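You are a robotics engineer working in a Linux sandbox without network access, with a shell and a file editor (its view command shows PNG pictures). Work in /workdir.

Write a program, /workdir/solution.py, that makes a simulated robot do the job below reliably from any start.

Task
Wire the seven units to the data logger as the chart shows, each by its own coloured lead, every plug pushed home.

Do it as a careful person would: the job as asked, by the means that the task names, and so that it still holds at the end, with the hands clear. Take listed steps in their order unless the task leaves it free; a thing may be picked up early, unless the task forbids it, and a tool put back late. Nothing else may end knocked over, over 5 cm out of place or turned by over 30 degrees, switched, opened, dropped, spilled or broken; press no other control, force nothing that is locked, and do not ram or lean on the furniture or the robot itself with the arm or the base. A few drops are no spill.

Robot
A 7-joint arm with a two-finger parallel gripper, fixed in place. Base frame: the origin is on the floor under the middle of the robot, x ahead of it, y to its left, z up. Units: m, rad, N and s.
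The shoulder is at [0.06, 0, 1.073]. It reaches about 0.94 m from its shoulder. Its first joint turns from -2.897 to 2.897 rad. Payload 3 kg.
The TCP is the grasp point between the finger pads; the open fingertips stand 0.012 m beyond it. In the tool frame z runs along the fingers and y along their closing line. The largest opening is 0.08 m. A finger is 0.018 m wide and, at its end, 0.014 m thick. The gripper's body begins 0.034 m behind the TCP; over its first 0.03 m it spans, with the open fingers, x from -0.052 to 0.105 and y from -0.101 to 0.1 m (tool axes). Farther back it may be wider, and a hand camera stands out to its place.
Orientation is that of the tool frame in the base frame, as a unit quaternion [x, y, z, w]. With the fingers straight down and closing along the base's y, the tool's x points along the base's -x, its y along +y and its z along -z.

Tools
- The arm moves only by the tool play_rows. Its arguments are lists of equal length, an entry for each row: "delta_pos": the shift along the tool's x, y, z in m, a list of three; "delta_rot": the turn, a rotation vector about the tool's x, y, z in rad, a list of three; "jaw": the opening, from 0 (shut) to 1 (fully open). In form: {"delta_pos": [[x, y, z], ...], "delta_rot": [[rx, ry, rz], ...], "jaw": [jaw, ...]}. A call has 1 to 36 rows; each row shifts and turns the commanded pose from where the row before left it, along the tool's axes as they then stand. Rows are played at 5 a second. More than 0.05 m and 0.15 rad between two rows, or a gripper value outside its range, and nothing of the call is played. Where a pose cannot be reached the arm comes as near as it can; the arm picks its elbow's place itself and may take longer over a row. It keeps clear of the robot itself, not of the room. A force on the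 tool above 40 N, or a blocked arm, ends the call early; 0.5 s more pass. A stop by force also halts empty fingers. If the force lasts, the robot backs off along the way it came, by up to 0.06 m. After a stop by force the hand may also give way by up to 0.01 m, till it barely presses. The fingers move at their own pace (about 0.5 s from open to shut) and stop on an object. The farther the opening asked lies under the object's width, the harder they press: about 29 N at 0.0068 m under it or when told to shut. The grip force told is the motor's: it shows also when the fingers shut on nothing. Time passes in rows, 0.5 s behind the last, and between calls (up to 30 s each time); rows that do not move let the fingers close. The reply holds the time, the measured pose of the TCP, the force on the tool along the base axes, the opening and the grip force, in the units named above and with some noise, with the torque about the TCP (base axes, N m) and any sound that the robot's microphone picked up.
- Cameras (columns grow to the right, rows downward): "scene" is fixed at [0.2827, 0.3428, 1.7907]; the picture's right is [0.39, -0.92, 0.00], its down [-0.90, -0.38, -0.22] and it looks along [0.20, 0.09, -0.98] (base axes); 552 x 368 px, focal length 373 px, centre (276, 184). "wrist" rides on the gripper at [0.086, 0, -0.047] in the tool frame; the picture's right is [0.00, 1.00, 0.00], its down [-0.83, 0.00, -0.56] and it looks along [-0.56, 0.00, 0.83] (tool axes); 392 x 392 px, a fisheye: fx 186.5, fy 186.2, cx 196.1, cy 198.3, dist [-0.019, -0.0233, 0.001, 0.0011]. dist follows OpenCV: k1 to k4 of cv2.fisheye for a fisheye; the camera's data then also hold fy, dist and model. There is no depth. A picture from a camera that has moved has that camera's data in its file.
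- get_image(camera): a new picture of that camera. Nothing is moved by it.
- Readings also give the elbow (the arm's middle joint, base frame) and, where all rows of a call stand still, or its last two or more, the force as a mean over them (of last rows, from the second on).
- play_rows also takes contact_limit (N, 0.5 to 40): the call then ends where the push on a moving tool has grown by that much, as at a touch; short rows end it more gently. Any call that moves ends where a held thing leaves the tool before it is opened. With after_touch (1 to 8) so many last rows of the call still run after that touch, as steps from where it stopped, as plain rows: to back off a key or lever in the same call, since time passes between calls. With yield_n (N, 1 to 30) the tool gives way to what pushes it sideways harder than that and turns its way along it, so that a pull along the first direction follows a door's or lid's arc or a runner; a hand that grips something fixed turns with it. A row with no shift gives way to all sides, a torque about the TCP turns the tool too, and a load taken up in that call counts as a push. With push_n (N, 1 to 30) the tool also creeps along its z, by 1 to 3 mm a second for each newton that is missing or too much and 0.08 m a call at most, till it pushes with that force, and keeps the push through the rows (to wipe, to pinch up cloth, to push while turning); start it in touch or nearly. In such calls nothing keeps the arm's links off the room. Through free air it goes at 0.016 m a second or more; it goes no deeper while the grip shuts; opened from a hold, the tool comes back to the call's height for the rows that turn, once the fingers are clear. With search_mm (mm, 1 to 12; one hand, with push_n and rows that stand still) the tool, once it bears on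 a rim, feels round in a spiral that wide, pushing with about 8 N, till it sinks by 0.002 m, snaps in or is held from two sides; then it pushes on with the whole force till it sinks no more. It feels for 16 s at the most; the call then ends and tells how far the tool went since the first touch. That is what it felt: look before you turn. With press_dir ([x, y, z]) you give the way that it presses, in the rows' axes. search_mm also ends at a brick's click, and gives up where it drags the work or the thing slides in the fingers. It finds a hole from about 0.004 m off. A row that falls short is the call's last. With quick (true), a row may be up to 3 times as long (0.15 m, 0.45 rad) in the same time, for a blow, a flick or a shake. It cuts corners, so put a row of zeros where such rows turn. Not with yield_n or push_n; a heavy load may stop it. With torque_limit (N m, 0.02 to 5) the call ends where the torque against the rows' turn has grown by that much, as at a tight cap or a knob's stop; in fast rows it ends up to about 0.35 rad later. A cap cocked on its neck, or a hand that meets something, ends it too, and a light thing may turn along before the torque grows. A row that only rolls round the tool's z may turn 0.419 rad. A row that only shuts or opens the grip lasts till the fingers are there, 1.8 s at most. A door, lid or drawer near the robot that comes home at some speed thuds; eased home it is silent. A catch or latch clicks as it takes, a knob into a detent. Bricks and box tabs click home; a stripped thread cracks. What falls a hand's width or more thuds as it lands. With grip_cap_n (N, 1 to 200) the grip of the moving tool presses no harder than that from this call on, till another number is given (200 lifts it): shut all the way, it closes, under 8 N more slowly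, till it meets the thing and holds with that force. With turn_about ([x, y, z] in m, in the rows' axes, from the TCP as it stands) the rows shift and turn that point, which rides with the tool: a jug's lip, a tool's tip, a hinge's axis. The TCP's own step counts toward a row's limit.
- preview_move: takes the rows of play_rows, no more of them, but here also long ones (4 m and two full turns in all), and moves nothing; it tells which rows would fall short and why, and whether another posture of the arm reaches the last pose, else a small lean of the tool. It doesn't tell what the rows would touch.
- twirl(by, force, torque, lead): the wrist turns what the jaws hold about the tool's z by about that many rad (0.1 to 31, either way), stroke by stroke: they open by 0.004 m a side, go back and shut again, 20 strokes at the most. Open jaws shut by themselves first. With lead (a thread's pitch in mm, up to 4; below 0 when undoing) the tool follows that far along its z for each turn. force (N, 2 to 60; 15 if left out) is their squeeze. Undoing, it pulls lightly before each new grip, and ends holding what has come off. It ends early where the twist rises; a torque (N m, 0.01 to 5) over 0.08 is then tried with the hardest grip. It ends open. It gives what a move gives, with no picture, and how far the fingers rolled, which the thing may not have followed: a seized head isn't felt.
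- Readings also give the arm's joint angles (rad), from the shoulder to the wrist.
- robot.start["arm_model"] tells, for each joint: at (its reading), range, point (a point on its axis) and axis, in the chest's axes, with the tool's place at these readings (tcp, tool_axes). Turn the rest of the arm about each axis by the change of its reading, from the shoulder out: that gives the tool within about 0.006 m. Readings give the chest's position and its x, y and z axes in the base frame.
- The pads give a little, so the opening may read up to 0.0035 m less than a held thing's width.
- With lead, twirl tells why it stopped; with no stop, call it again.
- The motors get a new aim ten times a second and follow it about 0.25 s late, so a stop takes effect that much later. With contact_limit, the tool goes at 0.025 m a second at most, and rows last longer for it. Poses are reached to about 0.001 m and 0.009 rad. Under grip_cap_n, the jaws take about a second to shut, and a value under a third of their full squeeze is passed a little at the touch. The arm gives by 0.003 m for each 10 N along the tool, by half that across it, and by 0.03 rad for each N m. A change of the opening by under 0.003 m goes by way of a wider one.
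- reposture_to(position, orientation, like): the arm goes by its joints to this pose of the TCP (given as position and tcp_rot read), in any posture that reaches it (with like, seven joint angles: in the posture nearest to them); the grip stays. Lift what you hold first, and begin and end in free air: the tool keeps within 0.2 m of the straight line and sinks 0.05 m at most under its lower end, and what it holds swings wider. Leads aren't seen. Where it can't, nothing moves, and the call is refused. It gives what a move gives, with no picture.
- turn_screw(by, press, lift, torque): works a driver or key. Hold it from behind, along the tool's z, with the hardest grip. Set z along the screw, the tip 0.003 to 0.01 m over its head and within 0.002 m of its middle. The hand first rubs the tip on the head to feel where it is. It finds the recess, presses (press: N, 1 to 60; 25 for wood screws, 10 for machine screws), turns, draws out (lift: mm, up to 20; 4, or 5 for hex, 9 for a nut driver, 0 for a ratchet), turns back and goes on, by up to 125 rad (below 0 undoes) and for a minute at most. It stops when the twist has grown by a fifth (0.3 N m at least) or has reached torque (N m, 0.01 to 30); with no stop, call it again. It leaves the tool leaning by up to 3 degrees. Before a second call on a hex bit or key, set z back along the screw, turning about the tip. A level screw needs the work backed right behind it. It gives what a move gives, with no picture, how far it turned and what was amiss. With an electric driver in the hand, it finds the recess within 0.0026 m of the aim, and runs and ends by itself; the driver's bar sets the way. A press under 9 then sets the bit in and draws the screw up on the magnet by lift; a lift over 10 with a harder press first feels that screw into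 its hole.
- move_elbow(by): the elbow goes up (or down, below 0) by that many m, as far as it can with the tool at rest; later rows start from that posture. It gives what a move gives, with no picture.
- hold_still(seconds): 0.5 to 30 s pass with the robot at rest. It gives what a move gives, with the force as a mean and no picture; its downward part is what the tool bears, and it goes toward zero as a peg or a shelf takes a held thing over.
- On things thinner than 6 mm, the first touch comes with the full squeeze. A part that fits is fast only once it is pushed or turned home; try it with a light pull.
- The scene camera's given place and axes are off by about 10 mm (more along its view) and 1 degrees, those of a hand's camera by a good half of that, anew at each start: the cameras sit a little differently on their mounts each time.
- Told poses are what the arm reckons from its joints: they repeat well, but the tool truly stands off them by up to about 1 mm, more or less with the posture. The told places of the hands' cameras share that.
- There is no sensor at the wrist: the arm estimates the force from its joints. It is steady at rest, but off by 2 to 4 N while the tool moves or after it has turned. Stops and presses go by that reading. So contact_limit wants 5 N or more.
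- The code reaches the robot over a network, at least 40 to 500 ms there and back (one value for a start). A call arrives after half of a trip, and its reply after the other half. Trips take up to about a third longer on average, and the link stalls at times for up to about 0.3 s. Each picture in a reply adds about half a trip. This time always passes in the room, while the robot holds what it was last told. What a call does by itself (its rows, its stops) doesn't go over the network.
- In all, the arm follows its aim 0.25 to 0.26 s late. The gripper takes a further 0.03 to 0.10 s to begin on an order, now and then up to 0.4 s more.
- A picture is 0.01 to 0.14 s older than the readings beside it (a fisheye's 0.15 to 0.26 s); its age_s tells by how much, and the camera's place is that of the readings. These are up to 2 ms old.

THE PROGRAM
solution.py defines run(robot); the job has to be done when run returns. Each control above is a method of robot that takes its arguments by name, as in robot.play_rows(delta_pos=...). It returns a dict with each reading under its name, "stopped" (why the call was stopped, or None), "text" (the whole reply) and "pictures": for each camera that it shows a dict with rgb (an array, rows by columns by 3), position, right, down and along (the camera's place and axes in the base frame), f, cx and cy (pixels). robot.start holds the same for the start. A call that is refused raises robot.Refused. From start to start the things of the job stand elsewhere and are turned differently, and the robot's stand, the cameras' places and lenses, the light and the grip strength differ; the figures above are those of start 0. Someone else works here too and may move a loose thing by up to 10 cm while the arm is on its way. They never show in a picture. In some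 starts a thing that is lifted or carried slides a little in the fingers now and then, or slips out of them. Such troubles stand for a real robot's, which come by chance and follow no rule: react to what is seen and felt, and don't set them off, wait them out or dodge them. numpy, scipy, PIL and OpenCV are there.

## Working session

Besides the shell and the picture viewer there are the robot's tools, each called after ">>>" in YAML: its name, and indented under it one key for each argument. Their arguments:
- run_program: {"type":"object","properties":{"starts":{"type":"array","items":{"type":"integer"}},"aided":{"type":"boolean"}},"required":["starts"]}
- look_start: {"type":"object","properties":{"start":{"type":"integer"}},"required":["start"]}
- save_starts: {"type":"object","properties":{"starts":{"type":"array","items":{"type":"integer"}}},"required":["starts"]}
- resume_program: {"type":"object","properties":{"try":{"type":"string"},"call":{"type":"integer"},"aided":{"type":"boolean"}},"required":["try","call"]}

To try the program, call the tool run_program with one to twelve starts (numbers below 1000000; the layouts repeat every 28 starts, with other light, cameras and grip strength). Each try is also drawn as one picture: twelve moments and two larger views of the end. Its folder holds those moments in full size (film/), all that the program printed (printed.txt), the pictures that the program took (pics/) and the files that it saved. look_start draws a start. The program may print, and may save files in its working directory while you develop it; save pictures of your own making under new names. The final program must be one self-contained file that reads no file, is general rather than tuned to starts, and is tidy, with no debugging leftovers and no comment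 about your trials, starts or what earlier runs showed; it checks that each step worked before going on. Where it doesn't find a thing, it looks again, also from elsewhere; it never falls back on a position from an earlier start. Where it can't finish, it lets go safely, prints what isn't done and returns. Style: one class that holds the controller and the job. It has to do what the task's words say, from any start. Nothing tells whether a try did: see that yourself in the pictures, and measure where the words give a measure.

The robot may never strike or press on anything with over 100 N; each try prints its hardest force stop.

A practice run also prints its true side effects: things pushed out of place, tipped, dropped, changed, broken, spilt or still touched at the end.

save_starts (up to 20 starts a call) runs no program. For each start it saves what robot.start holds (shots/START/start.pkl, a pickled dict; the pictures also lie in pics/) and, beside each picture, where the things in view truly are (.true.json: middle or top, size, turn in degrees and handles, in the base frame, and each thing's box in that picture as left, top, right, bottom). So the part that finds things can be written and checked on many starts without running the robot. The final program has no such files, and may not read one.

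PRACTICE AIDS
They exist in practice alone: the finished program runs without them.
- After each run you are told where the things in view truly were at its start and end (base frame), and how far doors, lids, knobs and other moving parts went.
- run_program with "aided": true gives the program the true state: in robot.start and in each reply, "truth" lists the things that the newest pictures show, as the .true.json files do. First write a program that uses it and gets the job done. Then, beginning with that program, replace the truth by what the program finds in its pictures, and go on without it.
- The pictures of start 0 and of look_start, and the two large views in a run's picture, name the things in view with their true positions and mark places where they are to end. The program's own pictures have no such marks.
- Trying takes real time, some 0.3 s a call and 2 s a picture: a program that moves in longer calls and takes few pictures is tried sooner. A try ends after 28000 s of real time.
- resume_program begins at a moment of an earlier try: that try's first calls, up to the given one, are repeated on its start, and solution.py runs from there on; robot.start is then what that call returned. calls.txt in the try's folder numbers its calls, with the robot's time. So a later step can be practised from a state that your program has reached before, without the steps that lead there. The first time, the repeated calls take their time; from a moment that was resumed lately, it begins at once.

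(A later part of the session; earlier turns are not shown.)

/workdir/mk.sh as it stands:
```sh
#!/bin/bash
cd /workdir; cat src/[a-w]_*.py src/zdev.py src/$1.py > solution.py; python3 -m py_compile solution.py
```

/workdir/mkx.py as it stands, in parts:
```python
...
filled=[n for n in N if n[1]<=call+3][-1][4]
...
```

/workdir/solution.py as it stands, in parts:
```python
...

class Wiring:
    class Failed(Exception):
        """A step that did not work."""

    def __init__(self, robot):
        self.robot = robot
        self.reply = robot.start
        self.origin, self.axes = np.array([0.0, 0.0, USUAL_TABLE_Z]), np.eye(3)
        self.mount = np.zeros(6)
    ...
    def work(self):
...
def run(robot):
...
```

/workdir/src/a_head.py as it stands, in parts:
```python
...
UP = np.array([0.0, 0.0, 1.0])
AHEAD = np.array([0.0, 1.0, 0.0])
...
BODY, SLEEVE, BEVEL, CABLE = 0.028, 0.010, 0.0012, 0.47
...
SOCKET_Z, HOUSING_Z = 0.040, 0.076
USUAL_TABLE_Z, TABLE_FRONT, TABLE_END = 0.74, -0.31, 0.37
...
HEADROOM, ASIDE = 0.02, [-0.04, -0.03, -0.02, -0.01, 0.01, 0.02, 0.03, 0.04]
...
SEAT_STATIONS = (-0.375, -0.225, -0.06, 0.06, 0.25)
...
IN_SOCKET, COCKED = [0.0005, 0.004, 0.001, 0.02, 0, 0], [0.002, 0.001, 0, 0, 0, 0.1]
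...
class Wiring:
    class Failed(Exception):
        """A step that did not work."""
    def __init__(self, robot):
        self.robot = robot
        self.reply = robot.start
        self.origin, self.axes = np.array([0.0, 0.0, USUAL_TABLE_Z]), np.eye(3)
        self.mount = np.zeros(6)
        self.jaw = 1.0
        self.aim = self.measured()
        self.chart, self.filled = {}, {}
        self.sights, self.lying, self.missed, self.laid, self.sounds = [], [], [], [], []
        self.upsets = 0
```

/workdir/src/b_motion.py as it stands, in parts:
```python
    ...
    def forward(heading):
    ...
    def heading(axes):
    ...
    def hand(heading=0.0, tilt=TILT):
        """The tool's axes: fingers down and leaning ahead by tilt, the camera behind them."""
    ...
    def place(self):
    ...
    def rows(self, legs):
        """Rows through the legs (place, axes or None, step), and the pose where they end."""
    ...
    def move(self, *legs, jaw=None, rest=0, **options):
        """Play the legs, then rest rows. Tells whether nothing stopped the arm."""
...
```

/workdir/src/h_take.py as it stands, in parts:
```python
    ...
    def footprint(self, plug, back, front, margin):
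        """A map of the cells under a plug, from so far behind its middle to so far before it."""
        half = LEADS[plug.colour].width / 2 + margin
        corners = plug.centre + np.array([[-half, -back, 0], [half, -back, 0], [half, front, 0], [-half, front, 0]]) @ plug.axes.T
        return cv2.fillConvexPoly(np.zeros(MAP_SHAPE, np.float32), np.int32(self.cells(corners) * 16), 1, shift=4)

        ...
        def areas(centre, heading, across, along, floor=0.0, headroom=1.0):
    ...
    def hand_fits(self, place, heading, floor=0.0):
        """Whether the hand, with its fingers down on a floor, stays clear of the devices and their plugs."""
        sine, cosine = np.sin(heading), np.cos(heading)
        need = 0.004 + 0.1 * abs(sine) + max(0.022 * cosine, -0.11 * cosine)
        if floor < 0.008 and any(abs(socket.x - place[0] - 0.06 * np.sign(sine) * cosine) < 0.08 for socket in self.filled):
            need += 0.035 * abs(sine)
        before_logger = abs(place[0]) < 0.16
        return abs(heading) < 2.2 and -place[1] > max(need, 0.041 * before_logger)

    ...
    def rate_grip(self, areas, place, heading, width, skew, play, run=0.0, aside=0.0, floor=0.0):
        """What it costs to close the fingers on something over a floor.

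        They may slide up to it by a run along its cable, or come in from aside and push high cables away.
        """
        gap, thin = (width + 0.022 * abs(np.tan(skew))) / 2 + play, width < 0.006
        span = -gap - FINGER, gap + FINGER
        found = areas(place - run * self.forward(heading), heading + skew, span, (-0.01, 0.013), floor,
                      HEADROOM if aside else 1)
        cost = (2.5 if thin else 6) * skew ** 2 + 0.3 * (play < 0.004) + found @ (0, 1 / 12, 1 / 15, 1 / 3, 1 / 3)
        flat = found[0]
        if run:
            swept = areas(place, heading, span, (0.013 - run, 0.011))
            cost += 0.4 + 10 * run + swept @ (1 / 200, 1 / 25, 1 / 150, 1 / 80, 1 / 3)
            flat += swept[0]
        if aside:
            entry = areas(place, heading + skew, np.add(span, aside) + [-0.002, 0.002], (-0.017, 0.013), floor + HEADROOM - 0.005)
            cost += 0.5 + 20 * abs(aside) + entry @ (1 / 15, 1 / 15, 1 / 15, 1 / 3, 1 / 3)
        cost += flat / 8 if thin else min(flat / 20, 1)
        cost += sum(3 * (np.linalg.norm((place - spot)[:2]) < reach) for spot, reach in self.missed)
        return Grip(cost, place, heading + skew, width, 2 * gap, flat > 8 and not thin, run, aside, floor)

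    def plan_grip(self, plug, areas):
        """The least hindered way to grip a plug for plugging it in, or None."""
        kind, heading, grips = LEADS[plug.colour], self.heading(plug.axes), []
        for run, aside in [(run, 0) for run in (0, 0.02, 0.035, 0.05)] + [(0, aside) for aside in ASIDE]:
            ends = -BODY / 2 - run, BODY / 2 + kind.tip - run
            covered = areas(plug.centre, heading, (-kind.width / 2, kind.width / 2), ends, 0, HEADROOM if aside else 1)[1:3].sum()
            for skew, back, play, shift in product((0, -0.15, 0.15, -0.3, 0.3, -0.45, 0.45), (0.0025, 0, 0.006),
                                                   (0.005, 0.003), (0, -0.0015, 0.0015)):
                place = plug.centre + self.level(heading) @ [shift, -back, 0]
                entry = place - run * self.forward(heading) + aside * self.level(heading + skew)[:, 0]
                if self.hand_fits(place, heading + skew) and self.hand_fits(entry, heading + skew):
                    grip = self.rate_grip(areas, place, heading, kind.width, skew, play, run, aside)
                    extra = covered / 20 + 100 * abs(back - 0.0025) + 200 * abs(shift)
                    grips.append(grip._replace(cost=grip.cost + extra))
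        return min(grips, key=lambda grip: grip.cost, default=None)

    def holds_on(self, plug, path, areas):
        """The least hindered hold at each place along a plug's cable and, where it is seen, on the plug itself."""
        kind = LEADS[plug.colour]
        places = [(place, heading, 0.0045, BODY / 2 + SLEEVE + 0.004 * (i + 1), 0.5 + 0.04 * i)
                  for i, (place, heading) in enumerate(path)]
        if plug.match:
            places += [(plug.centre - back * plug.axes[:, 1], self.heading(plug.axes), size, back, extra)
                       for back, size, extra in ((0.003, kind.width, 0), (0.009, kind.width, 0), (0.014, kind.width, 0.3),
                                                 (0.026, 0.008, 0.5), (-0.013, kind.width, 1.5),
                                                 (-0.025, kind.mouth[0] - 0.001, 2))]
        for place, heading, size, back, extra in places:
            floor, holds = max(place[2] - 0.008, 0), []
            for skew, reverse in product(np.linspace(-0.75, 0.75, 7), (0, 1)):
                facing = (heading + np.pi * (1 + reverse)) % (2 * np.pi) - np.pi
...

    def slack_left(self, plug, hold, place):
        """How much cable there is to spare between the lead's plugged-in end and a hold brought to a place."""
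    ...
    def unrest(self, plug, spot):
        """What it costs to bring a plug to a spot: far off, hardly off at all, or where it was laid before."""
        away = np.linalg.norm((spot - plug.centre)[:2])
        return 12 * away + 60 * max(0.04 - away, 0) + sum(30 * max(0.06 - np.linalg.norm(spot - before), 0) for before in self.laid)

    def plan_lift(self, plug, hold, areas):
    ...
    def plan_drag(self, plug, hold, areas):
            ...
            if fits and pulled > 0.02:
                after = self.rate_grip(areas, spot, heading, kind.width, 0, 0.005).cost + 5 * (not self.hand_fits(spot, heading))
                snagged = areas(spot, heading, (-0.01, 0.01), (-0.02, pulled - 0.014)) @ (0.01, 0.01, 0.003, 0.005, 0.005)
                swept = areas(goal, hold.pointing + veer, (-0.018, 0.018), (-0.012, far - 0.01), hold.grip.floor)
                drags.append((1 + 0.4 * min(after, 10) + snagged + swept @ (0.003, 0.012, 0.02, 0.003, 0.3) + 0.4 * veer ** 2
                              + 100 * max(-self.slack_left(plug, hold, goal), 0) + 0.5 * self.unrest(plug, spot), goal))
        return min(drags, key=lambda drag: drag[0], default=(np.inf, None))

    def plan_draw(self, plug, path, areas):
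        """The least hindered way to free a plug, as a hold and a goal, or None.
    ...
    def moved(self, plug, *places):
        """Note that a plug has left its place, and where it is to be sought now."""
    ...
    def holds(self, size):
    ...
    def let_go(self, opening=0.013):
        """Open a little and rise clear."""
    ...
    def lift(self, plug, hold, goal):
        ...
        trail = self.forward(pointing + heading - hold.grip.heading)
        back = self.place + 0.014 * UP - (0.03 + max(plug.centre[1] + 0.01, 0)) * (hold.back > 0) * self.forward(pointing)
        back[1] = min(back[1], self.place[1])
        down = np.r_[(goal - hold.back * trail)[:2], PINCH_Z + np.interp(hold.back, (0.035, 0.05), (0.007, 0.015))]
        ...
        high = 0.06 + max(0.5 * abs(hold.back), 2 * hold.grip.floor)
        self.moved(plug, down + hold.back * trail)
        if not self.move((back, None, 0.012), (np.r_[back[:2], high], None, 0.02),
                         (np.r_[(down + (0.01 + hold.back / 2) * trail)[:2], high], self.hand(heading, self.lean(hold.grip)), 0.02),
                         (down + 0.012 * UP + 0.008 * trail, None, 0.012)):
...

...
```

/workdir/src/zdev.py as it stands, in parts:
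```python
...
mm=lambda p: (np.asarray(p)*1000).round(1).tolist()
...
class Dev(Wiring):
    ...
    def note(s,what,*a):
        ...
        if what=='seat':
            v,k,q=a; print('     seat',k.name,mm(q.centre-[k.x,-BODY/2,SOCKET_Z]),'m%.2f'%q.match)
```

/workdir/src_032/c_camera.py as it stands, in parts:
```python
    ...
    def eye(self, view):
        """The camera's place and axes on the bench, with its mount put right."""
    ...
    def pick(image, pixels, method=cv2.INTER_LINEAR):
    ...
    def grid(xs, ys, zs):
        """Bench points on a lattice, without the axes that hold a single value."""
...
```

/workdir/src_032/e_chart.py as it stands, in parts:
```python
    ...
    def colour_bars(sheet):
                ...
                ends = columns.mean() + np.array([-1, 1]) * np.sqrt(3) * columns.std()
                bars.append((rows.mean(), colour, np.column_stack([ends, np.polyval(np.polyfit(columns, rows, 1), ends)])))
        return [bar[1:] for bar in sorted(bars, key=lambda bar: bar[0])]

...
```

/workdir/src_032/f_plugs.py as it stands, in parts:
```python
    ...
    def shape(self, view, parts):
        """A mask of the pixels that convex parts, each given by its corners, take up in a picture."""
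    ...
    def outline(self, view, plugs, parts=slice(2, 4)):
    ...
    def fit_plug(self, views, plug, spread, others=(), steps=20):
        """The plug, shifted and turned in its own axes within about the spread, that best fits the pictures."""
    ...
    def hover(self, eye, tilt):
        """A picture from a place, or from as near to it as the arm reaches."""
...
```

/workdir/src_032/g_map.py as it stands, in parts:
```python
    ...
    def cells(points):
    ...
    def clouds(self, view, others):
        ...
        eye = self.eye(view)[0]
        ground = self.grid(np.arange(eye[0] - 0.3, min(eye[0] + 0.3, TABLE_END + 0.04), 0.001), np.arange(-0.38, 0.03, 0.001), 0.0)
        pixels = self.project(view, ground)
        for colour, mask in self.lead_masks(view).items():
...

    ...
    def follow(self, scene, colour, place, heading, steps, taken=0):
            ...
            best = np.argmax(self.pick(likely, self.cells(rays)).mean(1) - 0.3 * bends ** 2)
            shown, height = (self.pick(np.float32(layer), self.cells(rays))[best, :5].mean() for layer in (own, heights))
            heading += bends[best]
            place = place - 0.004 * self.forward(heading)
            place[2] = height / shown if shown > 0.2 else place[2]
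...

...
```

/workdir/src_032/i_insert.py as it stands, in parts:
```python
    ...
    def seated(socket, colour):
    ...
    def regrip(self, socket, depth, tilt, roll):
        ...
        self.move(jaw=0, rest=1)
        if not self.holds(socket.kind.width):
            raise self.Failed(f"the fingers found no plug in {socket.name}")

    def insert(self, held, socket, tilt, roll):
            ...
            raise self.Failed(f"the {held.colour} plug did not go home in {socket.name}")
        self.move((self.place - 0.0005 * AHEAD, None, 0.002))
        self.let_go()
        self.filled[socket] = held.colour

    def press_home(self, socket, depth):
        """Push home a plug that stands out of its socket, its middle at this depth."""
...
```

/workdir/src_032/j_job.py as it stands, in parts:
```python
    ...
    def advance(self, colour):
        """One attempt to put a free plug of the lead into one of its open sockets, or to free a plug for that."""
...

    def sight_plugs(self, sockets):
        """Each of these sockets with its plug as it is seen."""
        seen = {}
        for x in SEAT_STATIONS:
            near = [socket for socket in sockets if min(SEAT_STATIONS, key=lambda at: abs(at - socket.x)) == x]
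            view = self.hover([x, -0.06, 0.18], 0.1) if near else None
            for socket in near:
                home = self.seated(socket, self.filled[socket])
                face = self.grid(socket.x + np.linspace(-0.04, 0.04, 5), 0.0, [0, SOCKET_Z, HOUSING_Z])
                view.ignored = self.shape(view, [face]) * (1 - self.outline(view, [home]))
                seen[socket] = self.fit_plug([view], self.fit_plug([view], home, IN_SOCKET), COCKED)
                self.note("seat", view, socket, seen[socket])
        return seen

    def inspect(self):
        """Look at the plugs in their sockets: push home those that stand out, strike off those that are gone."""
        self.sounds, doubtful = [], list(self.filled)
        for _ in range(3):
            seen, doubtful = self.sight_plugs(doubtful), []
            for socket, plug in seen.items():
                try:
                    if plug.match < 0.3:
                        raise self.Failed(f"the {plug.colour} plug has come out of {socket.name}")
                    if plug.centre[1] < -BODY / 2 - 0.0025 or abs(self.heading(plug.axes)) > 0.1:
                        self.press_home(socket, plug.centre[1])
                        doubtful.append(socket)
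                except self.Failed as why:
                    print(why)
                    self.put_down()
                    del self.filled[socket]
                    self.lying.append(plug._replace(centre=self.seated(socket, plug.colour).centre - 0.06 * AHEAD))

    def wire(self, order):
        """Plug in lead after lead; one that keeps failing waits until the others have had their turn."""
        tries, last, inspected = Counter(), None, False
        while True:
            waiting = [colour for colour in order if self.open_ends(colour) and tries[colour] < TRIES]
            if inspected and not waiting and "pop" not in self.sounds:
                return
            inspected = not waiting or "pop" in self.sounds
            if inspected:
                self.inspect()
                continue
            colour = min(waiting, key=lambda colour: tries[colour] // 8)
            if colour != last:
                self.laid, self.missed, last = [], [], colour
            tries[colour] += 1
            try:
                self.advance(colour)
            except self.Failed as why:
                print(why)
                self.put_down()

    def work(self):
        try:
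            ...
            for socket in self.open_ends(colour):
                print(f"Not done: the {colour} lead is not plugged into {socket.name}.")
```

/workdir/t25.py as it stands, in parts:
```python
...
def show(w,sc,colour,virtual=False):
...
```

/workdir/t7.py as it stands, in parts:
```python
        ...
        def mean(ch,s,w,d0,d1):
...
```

```bash
cd /workdir && python3 - <<'E'
def sub(p,a,b):
    s=open(p).read(); assert s.count(a)==1,(p,a,s.count(a)); open(p,'w').write(s.replace(a,b))
p='src/j_job.py'; s=open(p).read()
old=s[s.index('    def sight_plugs('):s.index('    def wire(')]
new='''    def sight_plugs(self, sockets):
        """Each of these sockets with its plug as it is seen."""
        seen = {}
        for x in SEAT_STATIONS:
            near = [socket for socket in sockets if min(SEAT_STATIONS, key=lambda at: abs(at - socket.x)) == x]
            view = self.hover([x, -0.06, 0.18], 0.1) if near else None
            for socket in near:
                home = self.seated(socket, self.filled[socket])
                # A face may have the plug's own colour, so the fit goes by the plug's rear end.
                face = self.grid(socket.x + np.linspace(-0.04, 0.04, 5), 0.0, [0, SOCKET_Z, HOUSING_Z])
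                rear = home._replace(centre=home.centre - 0.006 * AHEAD)
                view.ignored = self.shape(view, [face]) * (1 - self.outline(view, [rear]))
                seen[socket] = self.fit_plug([view], self.fit_plug([view], home, IN_SOCKET), COCKED)
                self.note("seat", view, socket, seen[socket])
        return seen

    @staticmethod
    def gap(plug):
        """How far a plug that is seen in its socket stands out. A coloured one's dim rear edge does not show."""
        return -BODY / 2 - plug.centre[1] + (0.0002 if plug.colour == "white" else 0.0014)

    def inspect(self):
        """Look at the plugs in their sockets: push home those that stand out, strike off those that are gone."""
        self.sounds, doubtful = [], list(self.filled)
        for last in (False, False, False, True):
            self.loose = {}
            for socket, plug in self.sight_plugs(doubtful).items():
                if plug.match < 0.3:
                    print(f"the {plug.colour} plug has come out of {socket.name}")
                    del self.filled[socket]
                    self.lying.append(plug._replace(centre=self.seated(socket, plug.colour).centre - 0.06 * AHEAD))
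                elif self.gap(plug) > 0.001 or abs(self.heading(plug.axes)) > 0.085:
                    self.loose[socket] = plug
            if last or not self.loose:
                return
            for socket, plug in self.loose.items():
                try:
                    self.press_home(socket, -BODY / 2 - self.gap(plug))
                except self.Failed as why:
                    print(why)
                self.let_go()
            doubtful = [socket for socket in self.filled if any(abs(socket.x - other.x) < 0.05 for other in self.loose)]

'''
s=s.replace(old,new)
s=s.replace('''                print(f"Not done: the {colour} lead is not plugged into {socket.name}.")
''','''                print(f"Not done: the {colour} lead is not plugged into {socket.name}.")
        for socket, plug in self.loose.items():
            print(f"Not done: the {plug.colour} plug does not look fully home in {socket.name}.")
''')
open(p,'w').write(s)
sub('src/a_head.py',"self.chart, self.filled = {}, {}","self.chart, self.filled, self.loose = {}, {}, {}")
p='src/i_insert.py'
sub(p,'''        self.move((self.place - 0.0005 * AHEAD, None, 0.002))
        self.let_go()

    def put_down''','''        self.move((self.place - 0.0005 * AHEAD, None, 0.002))

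    def put_down''')
sub(p,'''        if not self.holds(socket.kind.width):
            raise self.Failed(f"the fingers found no plug''','''        if not -0.003 < self.reply["width"] - socket.kind.width < 0.005:
            raise self.Failed(f"the fingers found no plug''')
sub('src/zdev.py',"mm(q.centre-[k.x,-BODY/2,SOCKET_Z]),'m%.2f'%q.match)","mm(q.centre-[k.x,-BODY/2,SOCKET_Z]),'m%.2f'%q.match,'gap %.1f h %.1f'%(1000*s.gap(q),np.degrees(s.heading(q.axes))))")
E
cat src/x1.py src/x3.py src/x4.py; cat mkx.py; for r in 030_start19 035_start30 031_start68 035_start39; do grep -n "get_image" runs/$r/calls.txt | tail -7 | head -3; done
```

```text
def run(robot):
    rec=Rec(robot); w=Wiring(rec)
    try:
        w.find_devices()
        print('frame',w.origin.round(4),np.degrees(np.arctan2(w.axes[1,0],w.axes[0,0])).round(2),'mount',(w.mount*1000).round(1),'shoulder',((np.array([0.06,0,0])-w.origin)@w.axes).round(3))
        pickle.dump((w.origin,w.axes,w.mount),open('cal.pkl','wb'))
        for x in (-0.33,-0.05,0.22):
            w.travel([x,-0.08,0.15],w.hand(0,-0.25),rest=1); w.look()
        w.travel([0,-0.06,0.2],w.hand(0,0.6),rest=1); w.look()
        w.travel([0.15,-0.1,0.1],w.hand(),rest=1)
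        for t in (0.24,0.35,0.5):
            a,b,_=w.rows([([0.3375,-0.05,0.05],w.hand(0,t),0.04),([0.3375,-0.012,0.05],None,0.01)])
            r=rec.preview_move(delta_pos=a,delta_rot=b,jaw=[1]*len(a)); print(t,{k:v for k,v in r.items() if k not in('truth',)})
    finally: rec.save()
def run(robot):
    rec=Rec(robot); w=Dev(rec)
    try:
        w.find_devices(); w.note('found')
        for p in STATIONS: w.look_down(*p)
        tests=[('green',-1,0.15,(0,0),(0,-0.05),0,6),('green',1,0.15,(0,0),(0.04,0),0.5,6),
               ('red',-1,0.15,(0,0),(-0.04,0),0,6),('red',1,0.0,(0,0),(0.03,0),0,6),
               ('blue',-1,0.15,(-0.016,0),(-0.02,-0.04),0,6),('blue',1,0.15,(0,0),(0,-0.05),0,None),
               ('yellow',-1,0.15,(0,0),(-0.03,-0.03),0.6,4),('yellow',1,0.3,(0.014,0),(0.02,-0.04),0,6)]
        for c,side,tilt,off,d,rot,push in tests:
            v,p=w.seek(c,side); print(c,side,tilt,off,d,rot,push,'\n  before',w.true(c))
            top=p.centre+[off[0],off[1],0]; top[2]=LEADS[c].height
            ax=w.hand(0,tilt); tcp=top-ax@[-0.009*(tilt>0),0,0.012]
            w.travel(tcp+0.012*UP,ax,jaw=0)
            w.move((tcp-0.006*UP,None,0.002),contact_limit=5)
            print('  touch',mm(w.place-tcp),w.reply['wrist_force'],w.true(c))
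            goal=w.place+[d[0],d[1],0]
            if push: w.move((goal,w.hand(rot,tilt),0.005),push_n=push,press_dir=(-UP@w.turn).tolist())
            else: w.move((goal-0.002*UP,w.hand(rot,tilt),0.005))
            w.aim=w.measured()
            print('  moved',mm(w.place-tcp),w.reply['wrist_force'],w.reply['stopped'],w.true(c))
            w.move((w.place+0.05*UP,None,0.02)); print('  after',w.true(c))
        for p in STATIONS: w.look_down(*p)
    except Exception: traceback.print_exc(file=__import__('sys').stdout)
    finally: rec.save()
CALS=[(502.1, [0.6904586157204851, 0.3401700879697461, 0.73959873586016], [[0.7074159119207765, 0.706797515248389, 0.0], [-0.706797515248389, 0.7074159119207764, 0.0], [0.0, 0.0, 1.0]], [0.0025469301670624253, -0.005605356365662452, -0.004471360101100574, 0.005233331788038789, -0.001109086030963221, -0.006383840302415238]), (632.1, [0.6551464622974169, 0.4474393479500636, 0.7405947288629414], [[0.707261144977173, 0.7069523836904279, 0.0], [-0.7069523836904279, 0.7072611449771731, 0.0], [0.0, 0.0, 0.9999999999999999]], [0.005732741720877086, 0.0033087944369716714, -0.014693106554246353, -0.01956403195099374, -0.007290955148261267, 0.007345382328946784]), (415.1, [0.6208649764996272, 0.34148006832060684, 0.7409033452936508], [[0.7075345300854903, 0.7066787733735213, 0.0], [-0.7066787733735213, 0.7075345300854904, 0.0], [0.0, 0.0, 1.0]], [-0.0006820669555552136, 0.004724169183224388, -0.005608157961883135, -0.0017628796971428699, -0.0032022448419646897, -0.0026454901040954366])]
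def run(robot):
    rec=Rec(robot); w=Dev(rec)
    try:
        _,o,a,m=min(CALS,key=lambda c:abs(c[0]-robot.start['time_s'])); w.origin,w.axes,w.mount=map(np.array,(o,a,m)); w.note('found')
        for x in (-0.3,-0.05,0.2):
            w.hover([x,-0.125,0.2],-0.25)
            for dx in (-0.05,0.05): w.hover([x+dx,-0.175,0.2],-0.1)
        for eye,tilt in CHART_VIEWS: w.hover(eye,tilt)
    except Exception: traceback.print_exc(file=__import__('sys').stdout)
    finally: rec.save()
# mkx.py RUN call exp : build a resumable experiment
import sys,pickle,numpy as np,subprocess
run,call,exp=sys.argv[1],int(sys.argv[2]),sys.argv[3]
cal=[np.asarray(a).tolist() for a in pickle.load(open(f'runs/{run}/cal.pkl','rb'))]
N=pickle.load(open(f'runs/{run}/notes.pkl','rb'))
filled=[n for n in N if n[1]<=call+3][-1][4]
last=N[-1][4]
open('src/xx.py','w').write(f'''
CAL={cal}; FILLED={filled}; LAST={last}
def run(robot):
    import contextlib, sys
    rec=Rec(robot); w=Dev(rec)
    w.origin,w.axes,w.mount=map(np.array,CAL); w.jaw=min(robot.start['width']/0.08,1)
    by={{s.name:s for s in UNITS+PORTS}}; w.filled={{by[n]:c for n,c in FILLED}}
    w.chart={{}}; ports={{c:by[n] for n,c in LAST if n.startswith('port')}}
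    for c,u in zip(LEADS,UNITS): w.chart[c]=(u,ports.get(c) or [p for p in PORTS if p.kind==u.kind and p not in ports.values()][0])
    with open('dev.txt','w',buffering=1) as f, contextlib.redirect_stdout(f):
        try: w.note('found'); experiment(w)
        except Exception: traceback.print_exc(file=sys.stdout)
        finally: rec.save()
    print(open('dev.txt').read()[-5000:])
'''+open(f'src/{exp}.py').read())
subprocess.run(['./mk.sh','xx'])
601:601 810.2 s get_image
609:609 823.5 s get_image
619:619 840.4 s get_image
573:573 804.8 s get_image
579:579 814.9 s get_image
589:589 832.5 s get_image
625:625 930.1 s get_image
631:631 940.6 s get_image
641:641 958.4 s get_image
545:545 763.8 s get_image
553:553 776.1 s get_image
563:563 794.0 s get_image
```

```bash
cd /workdir && cat > src/y3.py <<'E'
def experiment(w):
    w.inspect(); print('loose',list(w.loose),len(w.filled))
E
for r in 030_start19 035_start30 031_start68 035_start39; do tail -1 runs/$r/calls.txt; done; python3 mkx.py 031_start68 655 y3
```

```text
632 852.2 s play_rows
602 844.8 s play_rows
656 972.5 s play_rows
576 806.3 s play_rows
```

>>> resume_program:
  try: "031_start68"
  call: 656
  aided: true

```text
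start 68: the program ran to its end; ended at 1021 s after 44 calls; force stops 1, the hardest at 42 N; side effects: none; picture: runs/036_start68/film.png
truly, at the start (base frame, m): red lead middle [0.41, 0.437, 0.743]; red plug middle [0.455, 0.568, 0.746], turned -29.0 degrees; red plug middle [0.497, 0.544, 0.746], turned -29.0 degrees; green lead middle [0.357, 0.507, 0.743]; green plug middle [0.353, 0.642, 0.746], turned -8.0 degrees; green plug middle [0.401, 0.635, 0.746], turned -8.0 degrees; yellow lead middle [0.512, 0.281, 0.743]; yellow plug middle [0.586, 0.397, 0.746], turned -43.0 degrees; yellow plug middle [0.621, 0.364, 0.746], turned -43.0 degrees; blue lead middle [0.478, 0.368, 0.743]; blue plug middle [0.521, 0.498, 0.747], turned -28.0 degrees; blue plug middle [0.563, 0.476, 0.747], turned -28.0 degrees; white lead middle [0.579, 0.172, 0.743]; white plug middle [0.715, 0.166, 0.746], turned -79.0 degrees; white plug middle [0.707, 0.213, 0.746], turned -78.0 degrees; purple lead middle [0.583, 0.226, 0.744]
truly, at the end (base frame, m): red lead middle [0.441, 0.504, 0.762]; red plug middle [0.391, 0.695, 0.78], turned -45.0 degrees; red plug middle [0.629, 0.457, 0.78], turned -45.0 degrees; green lead middle [0.439, 0.475, 0.756]; green plug middle [0.442, 0.64, 0.78], turned -45.0 degrees; green plug middle [0.6, 0.481, 0.779], turned -43.0 degrees; yellow lead middle [0.503, 0.418, 0.761]; yellow plug middle [0.497, 0.589, 0.78], turned -45.0 degrees; yellow plug middle [0.683, 0.403, 0.78], turned -45.0 degrees; blue lead middle [0.509, 0.43, 0.759]; blue plug middle [0.655, 0.43, 0.78], turned -45.0 degrees; blue plug middle [0.55, 0.536, 0.78], turned -45.0 degrees; white lead middle [0.711, 0.201, 0.757]; white plug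 middle [0.814, 0.269, 0.78], turned -45.0 degrees; white plug middle [0.734, 0.348, 0.779], turned -45.0 degrees; purple lead middle [0.718, 0.224, 0.763]
frame [0.6902 0.412  0.7404] mount [-0.4, -5.8, -1.3, 2.7, -11.6, -0.5]
     seat FORCE [0.3, 1.5, -0.5] m0.94 gap -0.1 h -1.5
     seat BEACON [-0.2, 1.7, -0.3] m0.91 gap -0.3 h -0.2
     seat BUMPER [-0.5, 0.2, 0.0] m0.94 gap 1.2 h 1.3
     seat CAMERA [-0.5, 1.1, -1.2] m0.93 gap 0.3 h 0.8
     seat port 1 [-0.3, 0.6, -0.9] m0.92 gap 0.8 h 2.2
     seat port 2 [-1.3, 1.7, 0.1] m0.95 gap -0.3 h 1.6
     seat port 4 [-0.5, -0.1, -1.1] m0.95 gap 1.5 h -0.6
     seat port 3 [-0.8, 1.6, -0.9] m0.94 gap -0.2 h 0.2
     seat port 6 [-1.0, -0.1, -0.6] m0.97 gap 0.3 h 0.8
     seat port 7 [-0.2, 0.9, -0.7] m0.94 gap 0.5 h -0.0
     seat port 5 [-1.3, 1.6, -0.1] m0.94 gap -0.2 h 2.4
     seat SONAR [-0.2, -0.1, -0.1] m0.97 gap 0.3 h -0.0
     seat 12 V [0.7, 1.5, 0.5] m0.91 gap -0.1 h -2.0
     seat TRACKER [0.3, 1.7, -0.3] m0.93 gap -0.3 h -2.7
     regrip [0.8, 0.6, -1.1]  [2.3, -3.7, 0.6]
     regrip [0.8, 1.1, -0.3]  [1.7, -19.8, 4.0]
     seat BUMPER [-0.6, 1.3, 0.3] m0.94 gap 0.1 h 0.6
     seat port 4 [0.3, 1.0, -0.2] m0.94 gap 0.4 h -1.4
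     seat port 3 [0.2, 1.3, -0.6] m0.94 gap 0.1 h -2.3
     seat port 5 [-1.5, 1.9, 0.1] m0.93 gap -0.5 h 2.6
loose [] 14
```

```bash
cd /workdir && cat > final.py <<'E'
import glob,re,py_compile,sys
parts=[open(p).read().strip('\n') for p in sorted(glob.glob('src/[a-w]_*.py'))]
s='\n\n'.join(parts)
s=re.sub(r'^ *self\.note\(.*\)\n','',s+'\n',flags=re.M)
assert 'self.note' not in s
s=s.rstrip('\n')+'\n\n\ndef run(robot):\n    Wiring(robot).work()\n'
out=sys.argv[1] if len(sys.argv)>1 else 'solution.py'
open(out,'w').write(s); py_compile.compile(out,doraise=True)
print(len(s.splitlines()),'lines')
for i,l in enumerate(s.splitlines(),1):
    if len(l)>120: print(i,len(l),l.strip()[:60])
names=set(re.findall(r'\b[A-Z][A-Z_]+\b',s.split('class Wiring')[0]))|set(re.findall(r'def (\w+)',s))
print('used once:',[n for n in names if len(re.findall(r'\b'+n+r'\b',s))<2])
E
python3 final.py v/final.py; python3 -m pyflakes v/final.py 2>&1 | head; python3 -m pycodestyle --max-line-length=120 v/final.py 2>&1 | head
```

```text
1421 lines
418 123 bars.append((rows.mean(), colour, np.column_stack([ends, np.
670 131 ground = self.grid(np.arange(eye[0] - 0.3, min(eye[0] + 0.3,
727 121 shown, height = (self.pick(np.float32(layer), self.cells(ray
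786 130 corners = plug.centre + np.array([[-half, -back, 0], [half, 
829 124 if floor < 0.008 and any(abs(socket.x - place[0] - 0.06 * np
855 130 entry = areas(place, heading + skew, np.add(span, aside) + [
866 130 covered = areas(plug.centre, heading, (-kind.width / 2, kind
884 122 for back, size, extra in ((0.003, kind.width, 0), (0.009, ki
907 132 return 12 * away + 60 * max(0.04 - away, 0) + sum(30 * max(0
934 129 after = self.rate_grip(areas, spot, heading, kind.width, 0, 
935 122 snagged = areas(spot, heading, (-0.01, 0.01), (-0.02, pulled
937 125 drags.append((1 + 0.4 * min(after, 10) + snagged + swept @ (
1129 122 back = self.place + 0.014 * UP - (0.03 + max(plug.centre[1] 
1137 132 (np.r_[(down + (0.01 + hold.back / 2) * trail)[:2], high], s
used once: ['__init__', 'TRACKER', 'FORCE', 'BUMPER', 'BEACON', 'SONAR']
python3.13: No module named pyflakes
python3.13: No module named pycodestyle
```

```bash
cd /workdir && python3 - <<'E'
def sub(p,a,b):
    p='src/'+p; s=open(p).read(); assert s.count(a)==1,(p,a,s.count(a)); open(p,'w').write(s.replace(a,b))
sub('e_chart.py','''                bars.append((rows.mean(), colour, np.column_stack([ends, np.polyval(np.polyfit(columns, rows, 1), ends)])))
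''','''                heights = np.polyval(np.polyfit(columns, rows, 1), ends)
                bars.append((rows.mean(), colour, np.column_stack([ends, heights])))
''')
sub('g_map.py','''        ground = self.grid(np.arange(eye[0] - 0.3, min(eye[0] + 0.3, TABLE_END + 0.04), 0.001), np.arange(-0.38, 0.03, 0.001), 0.0)
''','''        xs = np.arange(eye[0] - 0.3, min(eye[0] + 0.3, TABLE_END + 0.04), 0.001)
        ground = self.grid(xs, np.arange(-0.38, 0.03, 0.001), 0.0)
''')
sub('g_map.py','''            shown, height = (self.pick(np.float32(layer), self.cells(rays))[best, :5].mean() for layer in (own, heights))
''','''            shown, height = (self.pick(np.float32(layer), self.cells(rays))[best, :5].mean()
                             for layer in (own, heights))
''')
sub('h_take.py','''        corners = plug.centre + np.array([[-half, -back, 0], [half, -back, 0], [half, front, 0], [-half, front, 0]]) @ plug.axes.T
''','''        corners = np.array([[-half, -back, 0], [half, -back, 0], [half, front, 0], [-half, front, 0]])
        corners = plug.centre + corners @ plug.axes.T
''')
sub('h_take.py','''        if floor < 0.008 and any(abs(socket.x - place[0] - 0.06 * np.sign(sine) * cosine) < 0.08 for socket in self.filled):
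''','''        nearest = place[0] + 0.06 * np.sign(sine) * cosine
        if floor < 0.008 and any(abs(socket.x - nearest) < 0.08 for socket in self.filled):
''')
sub('h_take.py','''            entry = areas(place, heading + skew, np.add(span, aside) + [-0.002, 0.002], (-0.017, 0.013), floor + HEADROOM - 0.005)
''','''            entry = areas(place, heading + skew, np.add(span, aside) + [-0.002, 0.002], (-0.017, 0.013),
                          floor + HEADROOM - 0.005)
''')
sub('h_take.py','''            covered = areas(plug.centre, heading, (-kind.width / 2, kind.width / 2), ends, 0, HEADROOM if aside else 1)[1:3].sum()
''','''            sides = -kind.width / 2, kind.width / 2
            covered = areas(plug.centre, heading, sides, ends, 0, HEADROOM if aside else 1)[1:3].sum()
''')
sub('h_take.py','''            places += [(plug.centre - back * plug.axes[:, 1], self.heading(plug.axes), size, back, extra)
                       for back, size, extra in ((0.003, kind.width, 0), (0.009, kind.width, 0), (0.014, kind.width, 0.3),
                                                 (0.026, 0.008, 0.5), (-0.013, kind.width, 1.5),
                                                 (-0.025, kind.mouth[0] - 0.001, 2))]
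''','''            on_plug = ((0.003, kind.width, 0), (0.009, kind.width, 0), (0.014, kind.width, 0.3), (0.026, 0.008, 0.5),
                       (-0.013, kind.width, 1.5), (-0.025, kind.mouth[0] - 0.001, 2))
            places += [(plug.centre - back * plug.axes[:, 1], self.heading(plug.axes), size, back, extra)
                       for back, size, extra in on_plug]
''')
sub('h_take.py','''        return 12 * away + 60 * max(0.04 - away, 0) + sum(30 * max(0.06 - np.linalg.norm(spot - before), 0) for before in self.laid)
''','''        again = sum(max(0.06 - np.linalg.norm(spot - before), 0) for before in self.laid)
        return 12 * away + 60 * max(0.04 - away, 0) + 30 * again
''')
sub('h_take.py','''                after = self.rate_grip(areas, spot, heading, kind.width, 0, 0.005).cost + 5 * (not self.hand_fits(spot, heading))
                snagged = areas(spot, heading, (-0.01, 0.01), (-0.02, pulled - 0.014)) @ (0.01, 0.01, 0.003, 0.005, 0.005)
                swept = areas(goal, hold.pointing + veer, (-0.018, 0.018), (-0.012, far - 0.01), hold.grip.floor)
                drags.append((1 + 0.4 * min(after, 10) + snagged + swept @ (0.003, 0.012, 0.02, 0.003, 0.3) + 0.4 * veer ** 2
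                              + 100 * max(-self.slack_left(plug, hold, goal), 0) + 0.5 * self.unrest(plug, spot), goal))
''','''                after = self.rate_grip(areas, spot, heading, kind.width, 0, 0.005).cost
                after += 5 * (not self.hand_fits(spot, heading))
                snagged = areas(spot, heading, (-0.01, 0.01), (-0.02, pulled - 0.014))
                swept = areas(goal, hold.pointing + veer, (-0.018, 0.018), (-0.012, far - 0.01), hold.grip.floor)
                hindrance = snagged @ (0.01, 0.01, 0.003, 0.005, 0.005) + swept @ (0.003, 0.012, 0.02, 0.003, 0.3)
                drags.append((1 + 0.4 * min(after, 10) + hindrance + 0.4 * veer ** 2 + 0.5 * self.unrest(plug, spot)
                              + 100 * max(-self.slack_left(plug, hold, goal), 0), goal))
''')
sub('h_take.py','''        back = self.place + 0.014 * UP - (0.03 + max(plug.centre[1] + 0.01, 0)) * (hold.back > 0) * self.forward(pointing)
''','''        retreat = (0.03 + max(plug.centre[1] + 0.01, 0)) * (hold.back > 0)
        back = self.place + 0.014 * UP - retreat * self.forward(pointing)
''')
sub('h_take.py','''        self.moved(plug, down + hold.back * trail)
''','''        over = np.r_[(down + (0.01 + hold.back / 2) * trail)[:2], high]
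        self.moved(plug, down + hold.back * trail)
''')
sub('h_take.py','''(np.r_[(down + (0.01 + hold.back / 2) * trail)[:2], high], self.hand(''','''(over, self.hand(''')
sub('j_job.py','''            if inspected:
                self.inspect()
                continue
            colour = min(waiting, key=lambda colour: tries[colour] // 8)
            if colour != last:
                self.laid, self.missed, last = [], [], colour
            tries[colour] += 1
            try:
                self.advance(colour)
            except self.Failed as why:
''','''            try:
                if inspected:
                    self.inspect()
                    continue
                colour = min(waiting, key=lambda colour: tries[colour] // 8)
                if colour != last:
                    self.laid, self.missed, last = [], [], colour
                tries[colour] += 1
                self.advance(colour)
            except (self.Failed, self.robot.Refused) as why:
''')
E
python3 final.py v/final.py; ./mk.sh x2
```

```text
1433 lines
used once: ['BUMPER', 'TRACKER', 'FORCE', '__init__', 'SONAR', 'BEACON']
```

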